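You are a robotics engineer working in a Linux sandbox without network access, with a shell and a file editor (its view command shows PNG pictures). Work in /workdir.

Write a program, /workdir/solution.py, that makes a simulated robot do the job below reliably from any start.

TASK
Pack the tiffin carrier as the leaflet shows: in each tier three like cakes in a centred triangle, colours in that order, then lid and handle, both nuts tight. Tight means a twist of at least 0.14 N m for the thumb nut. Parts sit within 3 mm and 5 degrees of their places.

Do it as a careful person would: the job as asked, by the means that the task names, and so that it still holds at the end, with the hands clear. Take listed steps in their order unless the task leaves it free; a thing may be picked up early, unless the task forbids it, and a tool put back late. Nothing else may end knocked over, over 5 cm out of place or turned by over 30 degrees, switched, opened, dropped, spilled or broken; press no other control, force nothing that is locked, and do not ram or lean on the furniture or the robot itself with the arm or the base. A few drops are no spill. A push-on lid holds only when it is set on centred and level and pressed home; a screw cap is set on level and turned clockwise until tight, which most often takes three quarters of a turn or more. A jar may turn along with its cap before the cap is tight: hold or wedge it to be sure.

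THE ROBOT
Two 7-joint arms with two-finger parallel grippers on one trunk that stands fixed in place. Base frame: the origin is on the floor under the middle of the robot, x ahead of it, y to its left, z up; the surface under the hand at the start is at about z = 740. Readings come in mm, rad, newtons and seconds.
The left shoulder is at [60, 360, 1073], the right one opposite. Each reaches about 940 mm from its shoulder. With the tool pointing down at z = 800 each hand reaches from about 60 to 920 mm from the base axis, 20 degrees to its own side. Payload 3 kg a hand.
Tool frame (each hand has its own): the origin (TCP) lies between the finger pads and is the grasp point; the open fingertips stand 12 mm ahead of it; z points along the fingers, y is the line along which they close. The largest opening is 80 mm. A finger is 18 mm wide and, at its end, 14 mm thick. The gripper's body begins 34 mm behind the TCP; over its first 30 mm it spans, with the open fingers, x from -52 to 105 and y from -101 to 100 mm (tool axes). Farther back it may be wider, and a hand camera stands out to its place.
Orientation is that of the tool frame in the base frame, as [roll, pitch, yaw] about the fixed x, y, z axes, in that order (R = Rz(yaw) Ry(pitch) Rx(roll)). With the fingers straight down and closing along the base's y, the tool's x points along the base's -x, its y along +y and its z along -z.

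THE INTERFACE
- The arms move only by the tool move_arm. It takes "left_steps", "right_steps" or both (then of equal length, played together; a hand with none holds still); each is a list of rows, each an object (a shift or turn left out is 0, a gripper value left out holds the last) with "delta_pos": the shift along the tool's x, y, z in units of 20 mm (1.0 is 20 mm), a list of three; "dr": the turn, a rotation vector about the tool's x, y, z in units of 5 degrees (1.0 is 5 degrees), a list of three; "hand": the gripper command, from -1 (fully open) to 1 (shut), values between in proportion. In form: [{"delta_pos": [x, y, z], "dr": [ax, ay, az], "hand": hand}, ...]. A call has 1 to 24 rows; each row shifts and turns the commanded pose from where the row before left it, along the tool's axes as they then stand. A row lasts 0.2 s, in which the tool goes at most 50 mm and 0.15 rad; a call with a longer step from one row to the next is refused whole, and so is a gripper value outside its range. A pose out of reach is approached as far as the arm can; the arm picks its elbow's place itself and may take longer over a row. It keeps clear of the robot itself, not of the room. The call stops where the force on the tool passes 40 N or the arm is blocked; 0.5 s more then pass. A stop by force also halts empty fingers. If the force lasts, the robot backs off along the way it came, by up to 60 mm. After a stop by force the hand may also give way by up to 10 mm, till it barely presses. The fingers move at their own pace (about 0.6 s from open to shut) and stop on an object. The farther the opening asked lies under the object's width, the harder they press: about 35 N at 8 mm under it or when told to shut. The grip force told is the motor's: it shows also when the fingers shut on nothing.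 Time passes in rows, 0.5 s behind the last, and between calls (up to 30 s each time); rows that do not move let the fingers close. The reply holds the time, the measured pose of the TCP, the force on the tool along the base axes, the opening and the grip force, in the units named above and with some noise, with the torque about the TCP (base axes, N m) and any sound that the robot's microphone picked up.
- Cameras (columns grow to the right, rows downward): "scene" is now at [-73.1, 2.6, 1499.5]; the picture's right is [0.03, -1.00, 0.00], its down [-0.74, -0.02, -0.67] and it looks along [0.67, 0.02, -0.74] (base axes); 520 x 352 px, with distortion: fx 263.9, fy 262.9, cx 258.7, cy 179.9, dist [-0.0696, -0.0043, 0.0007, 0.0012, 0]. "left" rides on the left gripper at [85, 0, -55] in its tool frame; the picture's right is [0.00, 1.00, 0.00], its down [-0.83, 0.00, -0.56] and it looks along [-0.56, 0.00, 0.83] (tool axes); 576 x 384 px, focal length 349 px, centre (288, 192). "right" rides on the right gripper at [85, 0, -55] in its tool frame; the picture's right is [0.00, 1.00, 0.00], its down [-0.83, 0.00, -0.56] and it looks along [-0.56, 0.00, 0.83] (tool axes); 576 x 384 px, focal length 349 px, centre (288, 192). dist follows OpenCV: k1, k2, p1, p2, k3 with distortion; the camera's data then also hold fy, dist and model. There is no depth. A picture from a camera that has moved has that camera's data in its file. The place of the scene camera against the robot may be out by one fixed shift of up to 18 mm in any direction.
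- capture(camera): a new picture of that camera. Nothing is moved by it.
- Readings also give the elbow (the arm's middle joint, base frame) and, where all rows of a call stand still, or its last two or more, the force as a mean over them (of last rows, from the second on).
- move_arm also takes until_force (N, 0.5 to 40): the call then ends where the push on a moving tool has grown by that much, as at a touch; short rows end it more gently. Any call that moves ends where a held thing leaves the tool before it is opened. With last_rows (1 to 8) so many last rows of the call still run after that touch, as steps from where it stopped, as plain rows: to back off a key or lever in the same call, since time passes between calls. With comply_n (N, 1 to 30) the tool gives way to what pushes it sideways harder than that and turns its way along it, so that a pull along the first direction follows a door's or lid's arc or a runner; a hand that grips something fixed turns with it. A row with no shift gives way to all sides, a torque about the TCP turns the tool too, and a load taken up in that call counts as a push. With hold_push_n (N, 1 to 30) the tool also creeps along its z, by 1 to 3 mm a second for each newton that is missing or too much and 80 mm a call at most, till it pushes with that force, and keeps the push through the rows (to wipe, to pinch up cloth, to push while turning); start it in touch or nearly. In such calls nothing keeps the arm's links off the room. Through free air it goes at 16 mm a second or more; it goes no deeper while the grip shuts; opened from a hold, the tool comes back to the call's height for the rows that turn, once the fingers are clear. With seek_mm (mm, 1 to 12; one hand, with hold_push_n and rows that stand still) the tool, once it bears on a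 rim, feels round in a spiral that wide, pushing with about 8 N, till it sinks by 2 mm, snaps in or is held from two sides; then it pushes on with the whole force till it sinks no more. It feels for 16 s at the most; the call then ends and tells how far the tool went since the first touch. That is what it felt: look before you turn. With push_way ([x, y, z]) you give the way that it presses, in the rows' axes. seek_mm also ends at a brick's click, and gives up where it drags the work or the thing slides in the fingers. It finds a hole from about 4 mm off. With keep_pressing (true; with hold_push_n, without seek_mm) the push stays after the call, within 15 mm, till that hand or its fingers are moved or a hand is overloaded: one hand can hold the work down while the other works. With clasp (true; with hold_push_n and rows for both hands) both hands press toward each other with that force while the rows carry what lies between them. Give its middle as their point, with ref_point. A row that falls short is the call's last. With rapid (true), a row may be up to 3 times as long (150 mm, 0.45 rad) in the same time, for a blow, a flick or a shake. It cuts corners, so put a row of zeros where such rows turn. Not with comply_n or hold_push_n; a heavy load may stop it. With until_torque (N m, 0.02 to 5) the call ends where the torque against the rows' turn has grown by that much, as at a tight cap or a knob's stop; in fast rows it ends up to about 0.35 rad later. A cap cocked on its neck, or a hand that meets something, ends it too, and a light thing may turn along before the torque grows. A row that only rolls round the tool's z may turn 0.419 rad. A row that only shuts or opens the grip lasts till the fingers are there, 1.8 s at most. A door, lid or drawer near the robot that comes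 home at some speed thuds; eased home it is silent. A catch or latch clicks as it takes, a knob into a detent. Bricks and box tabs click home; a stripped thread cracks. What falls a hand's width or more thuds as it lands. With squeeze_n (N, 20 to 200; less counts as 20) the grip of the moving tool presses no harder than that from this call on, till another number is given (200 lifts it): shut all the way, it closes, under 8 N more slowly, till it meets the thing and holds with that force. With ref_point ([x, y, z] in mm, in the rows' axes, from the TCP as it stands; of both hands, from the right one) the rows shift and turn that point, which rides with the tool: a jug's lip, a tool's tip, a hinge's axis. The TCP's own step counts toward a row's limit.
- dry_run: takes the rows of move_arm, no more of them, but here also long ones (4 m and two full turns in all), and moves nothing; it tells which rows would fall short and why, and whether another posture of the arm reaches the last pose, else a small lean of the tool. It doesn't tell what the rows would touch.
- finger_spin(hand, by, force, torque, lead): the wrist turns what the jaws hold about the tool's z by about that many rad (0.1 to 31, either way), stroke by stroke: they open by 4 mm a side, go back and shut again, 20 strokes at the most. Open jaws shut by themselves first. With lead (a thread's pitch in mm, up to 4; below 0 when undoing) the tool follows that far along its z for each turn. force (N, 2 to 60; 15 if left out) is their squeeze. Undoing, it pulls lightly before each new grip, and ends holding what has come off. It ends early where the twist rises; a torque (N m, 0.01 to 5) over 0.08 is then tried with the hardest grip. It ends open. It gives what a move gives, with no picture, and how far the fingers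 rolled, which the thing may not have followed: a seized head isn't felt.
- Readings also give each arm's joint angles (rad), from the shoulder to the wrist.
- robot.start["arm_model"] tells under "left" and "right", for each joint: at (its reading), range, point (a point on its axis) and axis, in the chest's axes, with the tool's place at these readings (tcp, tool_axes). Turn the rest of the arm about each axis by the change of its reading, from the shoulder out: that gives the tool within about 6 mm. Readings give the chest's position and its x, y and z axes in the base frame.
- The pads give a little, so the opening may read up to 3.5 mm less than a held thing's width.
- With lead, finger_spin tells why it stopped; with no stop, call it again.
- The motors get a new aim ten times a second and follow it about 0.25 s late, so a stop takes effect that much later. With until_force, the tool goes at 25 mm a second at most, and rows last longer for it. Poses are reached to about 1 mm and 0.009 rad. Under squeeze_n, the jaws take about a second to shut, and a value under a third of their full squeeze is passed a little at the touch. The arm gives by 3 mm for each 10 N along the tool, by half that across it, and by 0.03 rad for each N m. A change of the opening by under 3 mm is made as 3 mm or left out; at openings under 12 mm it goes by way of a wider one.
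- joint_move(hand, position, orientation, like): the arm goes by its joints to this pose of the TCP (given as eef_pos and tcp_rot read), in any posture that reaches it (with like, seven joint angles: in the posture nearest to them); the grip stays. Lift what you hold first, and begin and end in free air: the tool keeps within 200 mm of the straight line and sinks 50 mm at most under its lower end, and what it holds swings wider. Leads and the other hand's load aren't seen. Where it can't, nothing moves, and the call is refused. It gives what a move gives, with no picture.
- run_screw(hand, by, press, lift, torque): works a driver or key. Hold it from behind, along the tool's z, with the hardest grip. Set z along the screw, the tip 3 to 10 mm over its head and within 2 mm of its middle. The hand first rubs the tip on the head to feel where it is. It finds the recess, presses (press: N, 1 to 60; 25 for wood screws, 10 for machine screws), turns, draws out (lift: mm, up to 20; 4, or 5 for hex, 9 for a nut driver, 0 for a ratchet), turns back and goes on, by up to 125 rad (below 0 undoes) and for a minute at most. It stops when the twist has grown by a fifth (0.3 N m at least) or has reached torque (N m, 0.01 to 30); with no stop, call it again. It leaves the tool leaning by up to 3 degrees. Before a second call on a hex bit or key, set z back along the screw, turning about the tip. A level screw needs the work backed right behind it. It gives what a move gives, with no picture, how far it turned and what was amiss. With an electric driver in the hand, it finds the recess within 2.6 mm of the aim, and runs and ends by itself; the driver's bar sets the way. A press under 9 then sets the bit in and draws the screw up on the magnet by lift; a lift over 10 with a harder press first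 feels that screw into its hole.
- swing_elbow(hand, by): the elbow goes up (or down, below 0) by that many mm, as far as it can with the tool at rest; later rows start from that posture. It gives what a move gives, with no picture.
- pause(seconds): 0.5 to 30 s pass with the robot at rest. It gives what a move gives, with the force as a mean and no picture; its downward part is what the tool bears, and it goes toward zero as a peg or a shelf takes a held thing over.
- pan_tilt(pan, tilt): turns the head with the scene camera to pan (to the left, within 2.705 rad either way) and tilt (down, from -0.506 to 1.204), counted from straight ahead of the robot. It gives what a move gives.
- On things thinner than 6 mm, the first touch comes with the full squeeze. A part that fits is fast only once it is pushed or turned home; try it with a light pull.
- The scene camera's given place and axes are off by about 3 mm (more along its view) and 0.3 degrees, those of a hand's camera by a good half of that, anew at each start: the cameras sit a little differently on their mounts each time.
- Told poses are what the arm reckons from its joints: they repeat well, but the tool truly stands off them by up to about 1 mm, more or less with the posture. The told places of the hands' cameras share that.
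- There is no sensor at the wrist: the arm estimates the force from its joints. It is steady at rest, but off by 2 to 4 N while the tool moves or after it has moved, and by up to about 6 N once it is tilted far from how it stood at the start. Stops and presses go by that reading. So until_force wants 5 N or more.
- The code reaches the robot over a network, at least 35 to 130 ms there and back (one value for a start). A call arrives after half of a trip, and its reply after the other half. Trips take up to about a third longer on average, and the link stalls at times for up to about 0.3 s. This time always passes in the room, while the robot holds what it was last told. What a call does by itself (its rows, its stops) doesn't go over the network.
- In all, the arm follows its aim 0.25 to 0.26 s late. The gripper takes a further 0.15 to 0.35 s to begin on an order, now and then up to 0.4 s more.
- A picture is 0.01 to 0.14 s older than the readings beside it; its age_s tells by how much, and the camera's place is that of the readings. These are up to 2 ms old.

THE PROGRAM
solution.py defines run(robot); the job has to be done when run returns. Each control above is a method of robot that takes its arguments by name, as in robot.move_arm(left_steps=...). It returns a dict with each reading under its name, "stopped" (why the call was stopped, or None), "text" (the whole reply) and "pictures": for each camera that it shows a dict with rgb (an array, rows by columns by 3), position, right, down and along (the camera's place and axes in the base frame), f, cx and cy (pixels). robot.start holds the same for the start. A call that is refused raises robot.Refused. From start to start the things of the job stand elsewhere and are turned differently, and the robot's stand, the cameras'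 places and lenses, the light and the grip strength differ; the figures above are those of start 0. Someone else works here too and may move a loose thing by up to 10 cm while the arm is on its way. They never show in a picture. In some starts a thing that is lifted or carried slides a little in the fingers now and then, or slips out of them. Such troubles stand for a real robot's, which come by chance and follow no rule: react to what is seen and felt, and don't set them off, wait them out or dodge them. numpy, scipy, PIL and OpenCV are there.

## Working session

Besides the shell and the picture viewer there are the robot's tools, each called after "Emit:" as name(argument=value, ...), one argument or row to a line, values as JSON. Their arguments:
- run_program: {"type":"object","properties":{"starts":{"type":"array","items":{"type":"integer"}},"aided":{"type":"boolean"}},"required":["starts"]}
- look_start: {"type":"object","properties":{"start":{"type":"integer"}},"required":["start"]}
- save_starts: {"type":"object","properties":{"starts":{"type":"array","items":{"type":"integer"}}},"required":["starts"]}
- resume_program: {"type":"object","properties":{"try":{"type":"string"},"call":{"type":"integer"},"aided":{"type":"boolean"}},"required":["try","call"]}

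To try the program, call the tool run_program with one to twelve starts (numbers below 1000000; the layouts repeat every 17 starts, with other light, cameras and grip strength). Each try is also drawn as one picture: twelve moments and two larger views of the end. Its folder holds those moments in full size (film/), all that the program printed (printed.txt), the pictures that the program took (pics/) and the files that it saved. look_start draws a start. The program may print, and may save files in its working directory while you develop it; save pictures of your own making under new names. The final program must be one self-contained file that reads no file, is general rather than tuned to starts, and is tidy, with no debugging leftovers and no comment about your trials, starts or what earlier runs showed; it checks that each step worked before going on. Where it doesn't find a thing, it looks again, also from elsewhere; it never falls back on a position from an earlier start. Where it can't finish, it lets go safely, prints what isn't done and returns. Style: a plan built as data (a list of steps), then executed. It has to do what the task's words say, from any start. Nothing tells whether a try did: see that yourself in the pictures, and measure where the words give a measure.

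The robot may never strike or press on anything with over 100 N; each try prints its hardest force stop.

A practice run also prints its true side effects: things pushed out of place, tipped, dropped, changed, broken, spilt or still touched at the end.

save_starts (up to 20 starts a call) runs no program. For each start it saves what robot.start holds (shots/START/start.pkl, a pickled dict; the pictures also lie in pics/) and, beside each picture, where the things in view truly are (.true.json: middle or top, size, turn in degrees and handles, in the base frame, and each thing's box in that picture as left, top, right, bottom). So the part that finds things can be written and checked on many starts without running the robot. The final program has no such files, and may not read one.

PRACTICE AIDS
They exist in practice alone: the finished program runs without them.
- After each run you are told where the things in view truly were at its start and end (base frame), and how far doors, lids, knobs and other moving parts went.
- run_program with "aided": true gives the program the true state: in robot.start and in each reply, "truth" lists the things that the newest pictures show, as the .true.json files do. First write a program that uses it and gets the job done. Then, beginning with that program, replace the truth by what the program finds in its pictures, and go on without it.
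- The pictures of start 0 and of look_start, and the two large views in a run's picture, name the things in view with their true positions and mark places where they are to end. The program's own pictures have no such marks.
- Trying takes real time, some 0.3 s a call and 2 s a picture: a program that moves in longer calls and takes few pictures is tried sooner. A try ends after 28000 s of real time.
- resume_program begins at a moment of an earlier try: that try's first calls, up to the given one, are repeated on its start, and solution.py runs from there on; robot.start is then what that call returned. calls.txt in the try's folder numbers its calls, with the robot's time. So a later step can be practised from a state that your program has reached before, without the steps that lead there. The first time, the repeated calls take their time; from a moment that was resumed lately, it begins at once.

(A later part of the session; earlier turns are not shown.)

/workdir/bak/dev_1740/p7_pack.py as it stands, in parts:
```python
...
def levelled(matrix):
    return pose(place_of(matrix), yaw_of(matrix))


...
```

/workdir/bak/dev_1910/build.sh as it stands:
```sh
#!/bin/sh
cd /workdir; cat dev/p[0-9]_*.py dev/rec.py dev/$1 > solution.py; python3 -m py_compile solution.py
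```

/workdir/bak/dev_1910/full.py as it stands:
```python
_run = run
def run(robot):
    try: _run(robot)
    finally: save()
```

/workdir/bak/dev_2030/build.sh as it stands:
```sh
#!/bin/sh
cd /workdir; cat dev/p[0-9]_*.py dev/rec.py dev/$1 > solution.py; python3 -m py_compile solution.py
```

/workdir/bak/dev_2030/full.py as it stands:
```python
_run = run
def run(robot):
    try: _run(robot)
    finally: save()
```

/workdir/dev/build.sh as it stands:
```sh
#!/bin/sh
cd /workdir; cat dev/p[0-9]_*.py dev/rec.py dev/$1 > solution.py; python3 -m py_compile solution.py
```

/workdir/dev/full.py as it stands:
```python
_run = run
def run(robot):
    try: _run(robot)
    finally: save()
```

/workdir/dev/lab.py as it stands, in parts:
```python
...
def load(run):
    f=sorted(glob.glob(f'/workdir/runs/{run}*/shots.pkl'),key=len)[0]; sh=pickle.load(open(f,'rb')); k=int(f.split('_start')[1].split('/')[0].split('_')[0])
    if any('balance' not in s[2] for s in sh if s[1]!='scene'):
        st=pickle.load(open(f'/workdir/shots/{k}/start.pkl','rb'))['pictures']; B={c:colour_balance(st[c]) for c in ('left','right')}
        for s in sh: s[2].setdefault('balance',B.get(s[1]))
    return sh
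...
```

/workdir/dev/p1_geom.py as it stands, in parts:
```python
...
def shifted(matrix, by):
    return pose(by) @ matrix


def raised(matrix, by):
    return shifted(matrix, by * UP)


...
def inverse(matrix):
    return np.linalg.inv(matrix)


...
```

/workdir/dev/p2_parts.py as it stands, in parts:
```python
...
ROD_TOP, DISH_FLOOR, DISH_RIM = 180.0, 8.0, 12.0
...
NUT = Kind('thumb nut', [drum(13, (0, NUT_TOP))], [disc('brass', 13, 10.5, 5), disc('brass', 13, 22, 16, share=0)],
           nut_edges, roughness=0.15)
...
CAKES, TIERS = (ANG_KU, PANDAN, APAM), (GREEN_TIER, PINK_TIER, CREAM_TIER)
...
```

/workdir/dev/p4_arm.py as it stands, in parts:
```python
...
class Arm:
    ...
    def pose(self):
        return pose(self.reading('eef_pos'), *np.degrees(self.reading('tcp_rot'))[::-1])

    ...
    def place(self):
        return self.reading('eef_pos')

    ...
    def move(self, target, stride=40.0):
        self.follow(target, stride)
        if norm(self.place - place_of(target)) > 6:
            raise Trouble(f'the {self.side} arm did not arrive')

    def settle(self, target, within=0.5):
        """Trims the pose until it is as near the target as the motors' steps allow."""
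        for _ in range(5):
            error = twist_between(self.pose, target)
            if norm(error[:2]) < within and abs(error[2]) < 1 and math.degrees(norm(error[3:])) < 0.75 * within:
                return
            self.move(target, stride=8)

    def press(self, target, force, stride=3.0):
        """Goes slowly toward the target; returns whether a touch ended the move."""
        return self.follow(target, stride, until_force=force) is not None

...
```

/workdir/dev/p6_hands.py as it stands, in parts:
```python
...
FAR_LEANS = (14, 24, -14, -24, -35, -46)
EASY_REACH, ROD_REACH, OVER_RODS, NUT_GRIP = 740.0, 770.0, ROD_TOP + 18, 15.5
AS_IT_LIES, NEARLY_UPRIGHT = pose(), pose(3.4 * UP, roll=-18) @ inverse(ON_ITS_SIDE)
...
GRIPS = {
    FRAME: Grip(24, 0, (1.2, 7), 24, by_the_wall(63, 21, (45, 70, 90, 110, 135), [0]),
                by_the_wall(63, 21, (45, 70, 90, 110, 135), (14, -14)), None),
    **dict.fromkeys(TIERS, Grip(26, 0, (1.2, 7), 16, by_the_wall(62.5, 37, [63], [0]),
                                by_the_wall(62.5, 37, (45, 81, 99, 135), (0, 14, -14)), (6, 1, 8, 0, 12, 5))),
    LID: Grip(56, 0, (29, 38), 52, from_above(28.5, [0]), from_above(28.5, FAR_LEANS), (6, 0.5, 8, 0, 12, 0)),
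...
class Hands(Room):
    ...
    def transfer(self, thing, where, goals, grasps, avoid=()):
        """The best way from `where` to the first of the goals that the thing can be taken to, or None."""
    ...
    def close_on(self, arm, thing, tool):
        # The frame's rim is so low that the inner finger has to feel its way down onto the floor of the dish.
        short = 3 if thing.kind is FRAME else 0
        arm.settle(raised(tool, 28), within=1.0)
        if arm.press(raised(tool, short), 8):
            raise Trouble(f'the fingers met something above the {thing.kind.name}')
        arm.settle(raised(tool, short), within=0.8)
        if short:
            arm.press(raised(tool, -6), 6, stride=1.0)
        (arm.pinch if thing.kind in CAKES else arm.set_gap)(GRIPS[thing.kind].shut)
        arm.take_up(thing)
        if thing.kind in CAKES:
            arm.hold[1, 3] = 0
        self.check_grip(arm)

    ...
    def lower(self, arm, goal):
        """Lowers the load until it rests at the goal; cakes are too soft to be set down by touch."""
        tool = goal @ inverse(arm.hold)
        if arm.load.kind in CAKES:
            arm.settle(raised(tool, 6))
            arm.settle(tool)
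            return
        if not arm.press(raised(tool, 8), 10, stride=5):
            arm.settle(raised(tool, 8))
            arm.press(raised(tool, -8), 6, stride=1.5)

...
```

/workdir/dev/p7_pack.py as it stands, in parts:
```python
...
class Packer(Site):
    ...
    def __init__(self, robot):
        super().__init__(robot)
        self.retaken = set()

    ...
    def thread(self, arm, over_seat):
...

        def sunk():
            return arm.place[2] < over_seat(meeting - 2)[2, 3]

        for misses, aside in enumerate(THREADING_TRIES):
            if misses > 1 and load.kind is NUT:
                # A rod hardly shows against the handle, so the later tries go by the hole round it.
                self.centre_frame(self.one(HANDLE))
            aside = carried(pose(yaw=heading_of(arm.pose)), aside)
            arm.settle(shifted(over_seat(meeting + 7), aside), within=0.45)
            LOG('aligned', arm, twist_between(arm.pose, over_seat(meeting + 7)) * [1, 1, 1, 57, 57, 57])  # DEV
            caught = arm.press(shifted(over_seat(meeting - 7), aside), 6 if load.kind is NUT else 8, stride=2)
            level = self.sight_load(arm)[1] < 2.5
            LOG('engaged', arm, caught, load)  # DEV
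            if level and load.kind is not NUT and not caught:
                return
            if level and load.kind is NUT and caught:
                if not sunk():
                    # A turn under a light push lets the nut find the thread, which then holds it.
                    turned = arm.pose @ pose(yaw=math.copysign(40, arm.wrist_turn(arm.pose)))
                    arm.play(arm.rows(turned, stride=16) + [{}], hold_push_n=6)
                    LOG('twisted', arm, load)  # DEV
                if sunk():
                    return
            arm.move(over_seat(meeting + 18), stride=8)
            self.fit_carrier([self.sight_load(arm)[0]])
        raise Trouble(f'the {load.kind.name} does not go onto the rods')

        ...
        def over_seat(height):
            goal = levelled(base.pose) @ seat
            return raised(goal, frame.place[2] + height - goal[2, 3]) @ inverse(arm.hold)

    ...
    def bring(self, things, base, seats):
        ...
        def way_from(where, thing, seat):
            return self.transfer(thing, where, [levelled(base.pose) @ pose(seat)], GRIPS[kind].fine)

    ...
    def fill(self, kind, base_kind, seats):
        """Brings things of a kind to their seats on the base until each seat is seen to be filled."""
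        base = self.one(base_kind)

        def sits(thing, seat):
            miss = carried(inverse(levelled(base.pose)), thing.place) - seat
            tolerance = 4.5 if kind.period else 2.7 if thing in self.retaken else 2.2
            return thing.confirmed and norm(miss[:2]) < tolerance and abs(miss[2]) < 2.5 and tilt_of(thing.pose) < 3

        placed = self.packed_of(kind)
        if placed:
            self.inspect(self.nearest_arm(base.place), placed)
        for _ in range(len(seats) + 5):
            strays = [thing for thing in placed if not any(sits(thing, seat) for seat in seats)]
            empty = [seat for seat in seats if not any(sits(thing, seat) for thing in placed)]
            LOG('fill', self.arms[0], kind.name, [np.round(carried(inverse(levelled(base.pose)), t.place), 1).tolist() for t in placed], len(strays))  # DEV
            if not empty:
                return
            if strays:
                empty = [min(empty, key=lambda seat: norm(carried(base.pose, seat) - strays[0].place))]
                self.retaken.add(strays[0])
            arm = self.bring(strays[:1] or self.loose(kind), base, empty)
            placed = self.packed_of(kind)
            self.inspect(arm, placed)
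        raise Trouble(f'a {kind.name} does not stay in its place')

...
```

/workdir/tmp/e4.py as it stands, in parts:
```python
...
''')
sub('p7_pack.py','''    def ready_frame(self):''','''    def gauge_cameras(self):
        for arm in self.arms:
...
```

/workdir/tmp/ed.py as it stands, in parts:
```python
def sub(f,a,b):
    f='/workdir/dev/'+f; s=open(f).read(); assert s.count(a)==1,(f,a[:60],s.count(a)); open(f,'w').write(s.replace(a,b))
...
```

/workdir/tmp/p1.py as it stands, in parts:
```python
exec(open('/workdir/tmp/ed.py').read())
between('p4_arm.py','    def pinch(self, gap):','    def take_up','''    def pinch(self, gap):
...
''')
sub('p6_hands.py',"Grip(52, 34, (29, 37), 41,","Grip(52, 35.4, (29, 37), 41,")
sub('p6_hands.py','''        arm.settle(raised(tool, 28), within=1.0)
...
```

```bash
cd /workdir && sed 's/<[a-z]* joints allow[^>]*>//; s/<stops so far[^>]*>//' runs/064_start105/log.txt | awk '$2>620 && $2<735' | grep -v "h -\?0\.[0-9] t 1\?8\." | cut -c1-230; sed -n 1,75p runs/064_start105/notes.txt | grep -v "^  " | cut -c1-170
```

```text
[60] 620.1 r move_arm n10  {'until_force': 8} -> [741.6 -67.9 765.5] h 52.1 t 14.1 F [ 0.5 -1.3  0. ] M [ 0.14  0.2  -0.02] gap 23.9 grip 0.0   
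[60] 622.5 r move_arm n11  {'until_force': 6} -> [741.3 -67.5 762.2] h 52.1 t 14.1 F [ 0.2 -1.7  0.2] M [ 0.28  0.09 -0.15] gap 23.8 grip 0.0 stopped in row 9 (right hand): the force on the tool changed by as much as was asked; th
[60] 623.9 r move_arm n2 [0.0]  -> [741.1 -67.8 762.2] h 52.0 t 14.1 F [-0.5 -3.3 -0.8] M [ 0.28  0.06 -0.17] gap 4.2 grip 36.9   
[60] 624.9 r move_arm n2   -> [741.1 -67.7 762.2] h 52.0 t 14.1 F [-0.5 -3.4 -0.9] M [ 0.23  0.1  -0.18] gap 4.2 grip 36.7   
[60] 627.1 r move_arm n4   -> [739.6 -50.1 762.6] h 51.8 t 14.2 F [-1.9 -0.9  0.5] M [ 0.12  0.06 -0.2 ] gap 3.9 grip 36.7   
[60] 628.6 r move_arm n4   -> [737.7 -32.4 762.8] h 52.1 t 13.8 F [-0.9 -1.2 -0.7] M [ 0.17  0.02 -0.16] gap 3.9 grip 36.9   
[60] 630.0 r move_arm n4   -> [734.6 -13.5 763. ] h 51.9 t 14.2 F [ 1.2  0.3 -1.3] M [ 0.05  0.08 -0.19] gap 4.0 grip 36.5   
[60] 632.2 r move_arm n4   -> [733.3   3.9 763.4] h 51.9 t 14.4 F [0.7 1.1 0.3] M [ 0.09  0.2  -0.15] gap 3.8 grip 37.1   
[60] 633.6 r move_arm n4   -> [732.1  20.6 764. ] h 51.7 t 13.9 F [ 3.3 -2.8  3.3] M [ 0.14  0.21 -0.35] gap 3.6 grip 36.4   
[60] 635.0 r move_arm n4   -> [729.3  40.1 764.9] h 52.1 t 14.0 F [ 1.5 -5.7  7.3] M [ 0.21  0.06 -0.28] gap 3.5 grip 36.7   
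[60] 636.4 r move_arm n4   -> [728.1  58.4 766.3] h 52.2 t 14.1 F [ 1.5 -4.4 11.8] M [-0.08  0.04 -0.1 ] gap 2.9 grip 36.7   
[60] 637.8 r move_arm n4   -> [726.4  72.2 767.1] h 51.7 t 14.0 F [ 0.7  0.2 -1.3] M [ 0.08  0.12 -0.16] gap 0.0 grip 28.5 stopped in row 4 (right hand): the held thing left the tool; the commanded pose is now the measured one  
[60] 639.5 r move_arm n5   -> [727.   72.5 899.1] h 51.7 t 14.1 F [ 1.  -2.5 -1.4] M [ 0.27  0.09 -0.16] gap 0.0 grip 28.8   
[60] 644.7 r move_arm n19   -> [ 449.9 -519.5 1109.5] h 0.3 t 0.2 F [ 3.3 -0.8  0.3] M [ 0.03  0.38 -0.14] gap 0.0 grip 28.2   
[60] 645.7 l move_arm n2 [80.0]  -> [ 450.8  520.5 1110.8] h -0.3 t 0.1 F [-0.8 -0.1 -1. ] M [ 0.06 -0.08  0.02] gap 80.0 grip 0.1   
[62] 651.9 l move_arm n9   -> [ 679.4  170.1 1106. ] h 0.1 t 7.9 F [ 0.5  0.5 -2.4] M [0.18 0.01 0.  ] gap 80.0 grip 0.0   
[63] 654.0 l move_arm n7   -> [ 470.4  171.2 1105.3] h 0.0 t 17.9 F [ 1.5  1.8 -3.2] M [-0.04  0.3   0.08] gap 80.0 grip 0.1   
[64] 656.8 l move_arm n10   -> [ 450.9  521.2 1110.1] h -0.1 t 0.1 F [-1.2 -0.4 -3.2] M [-0.01 -0.19  0.05] gap 80.0 grip 0.1   
[64] 658.4 r move_arm n2 [80.0]  -> [ 450.2 -519.6 1109.8] h -0.2 t 0.2 F [ 0.   0.1 -1.2] M [-0.17  0.17 -0.18] gap 80.0 grip 0.2   
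[65] 662.7 r move_arm n7   -> [ 700.4 -360.9 1104.7] h 0.1 t 7.9 F [0.3 0.  0.4] M [-0.14  0.04 -0.24] gap 80.0 grip 0.1   
[66] 665.4 r move_arm n9   -> [ 680.6  -79.6 1105.1] h 0.0 t 7.9 F [-0.3 -0.1 -0.2] M [ 0.04  0.14 -0.18] gap 80.0 grip 0.0   
[68] 683.5 r move_arm n9   -> [694.7  41.5 944.1] h -16.7 t 2.2 F [1.5 0.3 0.9] M [-0.02  0.4  -0.21] gap 80.0 grip 0.1   
[69] 688.3 r move_arm n17   -> [ 449.1 -519.4 1111. ] h -0.1 t 0.4 F [4.7 1.2 0. ] M [ 0.08  0.7  -0.09] gap 80.0 grip 0.1   
[69] 692.3 l move_arm n16   -> [719.9  28.3 952.5] h -10.9 t 10.1 F [ 0.9 -0.1 -3.3] M [ 0.14  0.2  -0.09] gap 80.0 grip 0.1   
[70] 697.4 l move_arm n20   -> [724.6  65.9 871.1] h -138.2 t 0.4 F [ 0.4  0.4 -1.9] M [0.2  0.05 0.04] gap 80.0 grip 0.1   
[70] 698.7 l move_arm n3   -> [725.8  66.1 811.6] h -138.1 t 0.3 F [-0.7  0.4 -1. ] M [-0.03  0.01 -0.11] gap 80.0 grip 0.0   
[70] 700.3 l move_arm n2 [24.0]  -> [725.7  66.7 811.8] h -138.1 t 0.2 F [ 0.5  1.7 -0.5] M [-0.04  0.26 -0.06] gap 24.1 grip 0.0   
[71] 702.0 l move_arm n4   -> [725.7  65.7 789. ] h -138.1 t 0.2 F [ 0.8 -0.1 -2.2] M [0.   0.   0.01] gap 24.1 grip 0.0   
[71] 704.6 l move_arm n10  {'until_force': 8} -> [725.5  65.4 763.5] h -138.1 t 0.5 F [ 0.6  0.5 -1. ] M [-0.04  0.13 -0.05] gap 24.1 grip 0.0   
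[71] 706.9 l move_arm n10  {'until_force': 6} -> [725.6  65.9 760.3] h -138.1 t 0.2 F [-0.7  0.6 -3.1] M [-0.14  0.08  0.1 ] gap 24.1 grip 0.0 stopped in row 8 (left hand): the force on the tool changed by as much as was asked; th
[71] 708.3 l move_arm n2 [0.0]  -> [725.7  66.  760.2] h -138.1 t 0.1 F [-0.2  0.2 -3.9] M [-0.18  0.12  0.1 ] gap 4.2 grip 37.0   
[71] 709.3 l move_arm n2   -> [725.7  66.  760.2] h -138.1 t 0.1 F [-0.1  0.3 -3.9] M [-0.15  0.11  0.11] gap 4.2 grip 36.6   
[71] 711.7 l move_arm n5   -> [707.9  67.5 760.5] h -129.3 t 0.0 F [-1.5  0.4 -1.4] M [ 0.04 -0.07 -0.04] gap 4.2 grip 36.8   
[71] 713.3 l move_arm n5   -> [693.8  65.9 761.3] h -120.2 t 0.1 F [-2.4 -0.3  0.3] M [ 0.15 -0.28 -0.14] gap 4.2 grip 37.0   
[71] 715.0 l move_arm n5   -> [679.4  66.4 761.1] h -111.0 t 0.3 F [-1.6 -1.  -3.1] M [ 0.01 -0.11 -0.01] gap 4.2 grip 36.7   
[71] 717.3 l move_arm n5   -> [666.6  64.9 761. ] h -102.3 t 0.2 F [ 0.  -1.4  1.8] M [ 0.34  0.13 -0.29] gap 4.2 grip 36.9   
[71] 719.0 l move_arm n5   -> [655.3  62.9 761. ] h -93.0 t 0.0 F [ 1.7 -0.5  1.4] M [ 0.1   0.03 -0.14] gap 4.2 grip 37.1   
[71] 720.6 l move_arm n5   -> [645.5  61.6 760.9] h -84.3 t 0.5 F [ 2.8 -0.8  1.6] M [0.03 0.15 0.03] gap 4.2 grip 36.9   
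[71] 722.2 l move_arm n5   -> [636.1  59.2 760.4] h -74.7 t 0.3 F [ 1.8 -0.5 -0.1] M [-0.22 -0.1   0.06] gap 4.2 grip 37.0   
[71] 723.3 l move_arm n4   -> [633.7  60.5 760.3] h -72.7 t 0.3 F [ 0.3  0.2 -0.8] M [0.28 0.07 0.  ] gap 4.2 grip 37.2 stopped in row 3 (left hand): the force on the tool passed its limit at 40 N (the readings are from after the 
[71] 724.7 l move_arm n2 [13.2]  -> [634.4  60.2 760.2] h -72.7 t 0.3 F [ 0.1 -0.8 -0.4] M [0.17 0.02 0.01] gap 13.3 grip 0.0   
[71] 726.4 l move_arm n5   -> [634.8  60.3 883.6] h -72.7 t 0.2 F [ 0.3 -0.2 -1.8] M [ 0.01  0.13 -0.13] gap 13.3 grip 0.1   
[71] 730.0 l move_arm n15   -> [ 450.3  520.4 1111.1] h 0.1 t 0.0 F [-1.1 -0.1 -1.7] M [ 0.11 -0.01 -0.05] gap 13.3 grip 0.0   
[71] 732.0 l move_arm n2 [80.0]  -> [ 450.7  520.3 1111. ] h 0.0 t 0.1 F [-0.8 -0.3 -2.3] M [-0.18 -0.09  0.03] gap 80.0 grip 0.1   
[71] 733.5 l move_arm n4   -> [ 470.2  449.2 1104.6] h -0.2 t 17.9 F [-0.4  1.4 -2. ] M [ 0.02 -0.06  0.07] gap 80.0 grip 0.2   
[12] 56s l mount gap 80.0 grip 0.0 Fz -0.6 [ 0.97 -0.02 -0.21 -0.05 -0.2  -0.03]
[17] 83s r mount gap 80.0 grip 0.1 Fz 0.5 [-0.59 -0.93  1.41  0.04  0.    0.07]
[20] 132s r under gap 26.5 grip 0.1 Fz -0.4 pink tier [ 851.06 -153.52  740.  ] yaw -7.3 in hand [ -0.79 -61.93  87.52] tilt 0.0 sup 0.99/1991
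[20] 140s r taken gap 2.6 grip 37.1 Fz -0.9 pink tier [ 851.14 -153.72  740.  ] yaw -7.2 in hand [ -0.35 -62.14  37.38] tilt 0.0 sup 0.99/1991
[22] 172s l under gap 23.9 grip 0.1 Fz -0.9 frame [761.51  91.39 740.  ] yaw 91.7 in hand [-0.51 61.99 71.91] tilt 0.1 sup 0.93/1274
[22] 180s l taken gap 4.2 grip 37.1 Fz -1.0 frame [761.64  90.89 740.  ] yaw 91.9 in hand [-0.57 63.03 20.4 ] tilt 0.1 sup 0.93/1274
[26] 224s l under gap 43.6 grip 0.1 Fz -1.7 thumb nut [898.77 167.68 740.  ] yaw -0.0 in hand [-36.73   0.17  57.55] tilt 0.0 sup 1.00/228
[26] 230s l taken gap 24.8 grip 37.3 Fz -1.3 thumb nut [898.54 167.55 740.  ] yaw -0.0 in hand [-7.24 -0.65 16.42] tilt 0.0 sup 1.00/228
[28] 276s r under gap 24.1 grip 0.0 Fz -1.1 frame [782.75 -27.83 740.  ] yaw 92.7 in hand [  0.74 -62.83  71.12] tilt 0.1 sup 0.93/1274
[28] 285s r taken gap 4.2 grip 37.0 Fz -0.2 frame [782.73 -27.68 740.  ] yaw 92.8 in hand [  0.05 -62.38  20.62] tilt 0.1 sup 0.93/1274
[31] 328s r under gap 23.7 grip 0.1 Fz -1.6 frame [766.52  71.77 740.  ] yaw 94.3 in hand [  0.08 -62.14  71.22] tilt 0.1 sup 0.93/1274
[31] 336s r taken gap 4.2 grip 37.1 Fz 0.7 frame [766.41  72.05 740.  ] yaw 94.7 in hand [  0.69 -62.13  20.42] tilt 0.1 sup 0.93/1274
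TROUBLE 373.1 there is no way to fetch the green cake
[45] 451s l under gap 80.0 grip 0.0 Fz -1.0 handle [615.79  94.76 740.  ] yaw 91.4 in hand [ 0.05  0.72 77.1 ] tilt 0.0 sup 0.98/957
[45] 457s l taken gap 74.0 grip 37.3 Fz -0.2 handle [616.05  94.69 740.  ] yaw 91.4 in hand [-0.03 -0.18 27.3 ] tilt 0.1 sup 0.98/957
[48] 501s l under gap 52.0 grip 0.0 Fz -0.3 green cake [873.48  21.16 740.  ] yaw -0.0 in hand [-49.63  -0.32  54.53] tilt 0.0 sup 0.98/292
[48] 514s l taken gap 35.2 grip 1.6 Fz -0.2 green cake [872.56  21.2  740.  ] yaw 0.0 in hand [-13.35  -0.58  19.57] tilt 0.0 sup 0.98/292
[50] 546s r under gap 24.4 grip 0.1 Fz -0.4 frame [ 788.76 -107.57  740.  ] yaw 50.0 in hand [ 18.7  -63.02  70.36] tilt 0.1 sup 0.96/1327
TROUBLE 553.3 the right fingers stopped: stopped in row 1 (right hand): the force on the tool passed its limit at 40 N (the readings are from after the stop); the command
[60] 616s r under gap 23.9 grip 0.0 Fz 0.6 frame [ 790.64 -106.71  740.  ] yaw 52.0 in hand [ 17.61 -63.78  70.3 ] tilt 0.1 sup 0.96/1322
[60] 624s r taken gap 4.2 grip 36.9 Fz -0.8 frame [ 790.89 -106.62  740.  ] yaw 52.0 in hand [  5.34 -63.12  21.57] tilt 0.2 sup 0.96/1322
TROUBLE 637.8 the right arm stopped short: stopped in row 4 (right hand): the held thing left the tool; the commanded pose is now the measured one
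[71] 700s l under gap 24.1 grip 0.0 Fz -0.5 frame [767.48  19.19 740.  ] yaw 41.7 in hand [-0.39 63.22 71.84] tilt 0.1 sup 0.95/1286
[71] 708s l taken gap 4.2 grip 37.0 Fz -3.9 frame [767.36  18.96 740.  ] yaw 41.6 in hand [-0.39 62.87 20.1 ] tilt 0.1 sup 0.95/1286
TROUBLE 723.3 the left arm stopped short: stopped in row 3 (left hand): the force on the tool passed its limit at 40 N (the readings are from after the stop); the command
[82] 781s l under gap 52.0 grip 0.1 Fz -1.2 yellow cake [546.84  70.4  740.  ] yaw -0.0 in hand [ 0.21 -0.26 72.6 ] tilt 0.0 sup 1.00/128
[82] 800s l taken gap 34.5 grip 0.9 Fz -1.7 yellow cake [547.13  70.32 740.  ] yaw 0.0 in hand [-0.1  -0.09 22.1 ] tilt 0.0 sup 1.00/128
[84] 832s r under gap 24.4 grip 0.1 Fz -0.4 frame [695.34  78.39 740.  ] yaw 105.0 in hand [  0.24 -62.43  71.22] tilt 0.1 sup 0.94/1328
[84] 840s r taken gap 4.2 grip 36.8 Fz 1.6 frame [695.42  78.42 740.  ] yaw 105.2 in hand [ -0.06 -62.52  20.7 ] tilt 0.1 sup 0.94/1328
[90] 906s l mount gap 80.0 grip 0.0 Fz -1.9 [ 0.76 -0.24 -1.14 -0.03 -0.05 -0.14]
[95] 934s r mount gap 80.0 grip 0.1 Fz -0.5 [-0.66 -1.03  0.55  0.05  0.08  0.03]
[95] 934s l fill gap 80.0 grip 0.0 Fz -1.1 green tier
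[97] 956s l carrier gap 80.0 grip 0.1 Fz -1.5 frame [634.7   77.06 740.62] yaw -29.6  tilt 0.2 sup 0.97/1077
[99] 969s l under gap 26.5 grip 0.1 Fz -0.8 green tier [810.07 325.29 740.  ] yaw 4.2 in hand [ 0.04 61.61 87.32] tilt 0.0 sup 0.99/1009
[99] 975s l taken gap 2.6 grip 36.9 Fz -0.3 green tier [810.24 325.45 740.  ] yaw 4.2 in hand [-0.48 62.5  37.06] tilt 0.2 sup 0.99/1009
[100] 981s l sight gap 2.6 grip 37.1 Fz -3.1 green tier [634.4   76.61 937.69] yaw -29.4 in hand [-0.48 62.5  37.06] tilt 0.4 sup 0.99/1009
[100] 981s l carrier gap 2.6 grip 37.1 Fz -3.1 frame [635.11  77.36 740.54] yaw -29.5  tilt 0.2 sup 0.96/151
[100] 987s l aligned gap 2.6 grip 36.9 Fz -2.7 [ 0.32  0.08 -0.02  0.12 -0.    0.  ]
[101] 989s l sight gap 2.6 grip 36.7 Fz -3.8 green tier [635.19  77.3  878.89] yaw -29.5 in hand [-1.03 62.14 36.08] tilt 0.1 sup 0.99/1009
[101] 989s l engaged gap 2.6 grip 36.7 Fz -3.8 False
```

```bash
cd /workdir && cp -r dev bak/dev_2230 && cat tmp/ed.py && cat > tmp/e.py <<'E'
exec(open('/workdir/tmp/ed.py').read())
sub('p6_hands.py','''EASY_REACH, ROD_REACH, OVER_RODS, NUT_GRIP = 740.0, 770.0, ROD_TOP + 18, 15.5''','''EASY_REACH, ROD_REACH, OVER_RODS, NUT_GRIP, CAKE_DROP = 740.0, 770.0, ROD_TOP + 18, 15.5, 2.0''')
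sub('p6_hands.py','''        if short:
            arm.press(raised(tool, -6), 6, stride=1.0)
''','''        if short and arm.press(raised(tool, -6), 6, stride=1.0):
            arm.move(raised(arm.pose, 0.8))
''')
sub('p6_hands.py','''        """Lowers the load until it rests at the goal; cakes are too soft to be set down by touch."""
        tool = goal @ inverse(arm.hold)
        if arm.load.kind in CAKES:
            arm.settle(raised(tool, 6))
            arm.settle(tool)
            return
        if not arm.press''','''        """Lowers the load until it rests at the goal; a cake is too soft to be pressed down, and stops just short."""
        tool = goal @ inverse(arm.hold)
        if arm.load.kind in CAKES:
            arm.settle(raised(tool, CAKE_DROP + 6))
            arm.settle(raised(tool, CAKE_DROP))
        elif not arm.press''')
sub('p7_pack.py','''            return self.transfer(thing, where, [levelled(base.pose) @ pose(seat)], GRIPS[kind].fine)''','''            goal = raised(levelled(base.pose) @ pose(seat), CAKE_DROP * (kind in CAKES))
            return self.transfer(thing, where, [goal], GRIPS[kind].fine)''')
sub('p7_pack.py','''        def sunk():
            return arm.place[2] < over_seat(meeting - 2)[2, 3]
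''','''        def sunk(depth):
            return arm.place[2] < over_seat(meeting - depth)[2, 3]
''')
sub('p7_pack.py','''            caught = arm.press(shifted(over_seat(meeting - 7), aside), 6 if load.kind is NUT else 8, stride=2)''','''            caught = arm.press(shifted(over_seat(meeting - 9), aside), 6 if load.kind is NUT else 8, stride=2)''')
sub('p7_pack.py','''                if not sunk():''','''                if not sunk(3.1):''')
sub('p7_pack.py','''                if sunk():''','''                if sunk(2):''')
sub('p7_pack.py','''        self.retaken = set()''','''        self.retakes = Counter()''')
sub('p7_pack.py','''            tolerance = 4.5 if kind.period else 2.7 if thing in self.retaken else 2.2''','''            tolerance = 4.5 if kind.period else min(3.0, 2.2 + 0.4 * self.retakes[thing])''')
sub('p7_pack.py','''                self.retaken.add(strays[0])''','''                self.retakes[strays[0]] += 1''')
E
python3 tmp/e.py; grep -n "meeting" dev/p7_pack.py
```

```text
def sub(f,a,b):
    f='/workdir/dev/'+f; s=open(f).read(); assert s.count(a)==1,(f,a[:60],s.count(a)); open(f,'w').write(s.replace(a,b))
def between(f,a,z,b):
    f='/workdir/dev/'+f; s=open(f).read(); assert s.count(a)==1,(f,a[:60],s.count(a)); i=s.index(a); j=s.index(z,i+1) if z else len(s); open(f,'w').write(s[:i]+b+s[j:])
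140:        meeting = ROD_TOP - (EAR_UNDER if load.kind in TIERS else 0)
143:            return arm.place[2] < over_seat(meeting - depth)[2, 3]
150:            arm.settle(shifted(over_seat(meeting + 7), aside), within=0.45)
151:            LOG('aligned', arm, twist_between(arm.pose, over_seat(meeting + 7)) * [1, 1, 1, 57, 57, 57])  # DEV
152:            caught = arm.press(shifted(over_seat(meeting - 9), aside), 6 if load.kind is NUT else 8, stride=2)
165:            arm.move(over_seat(meeting + 18), stride=8)
```

```bash
cd /workdir && sh dev/build.sh full.py
```

```text
(no output)
```

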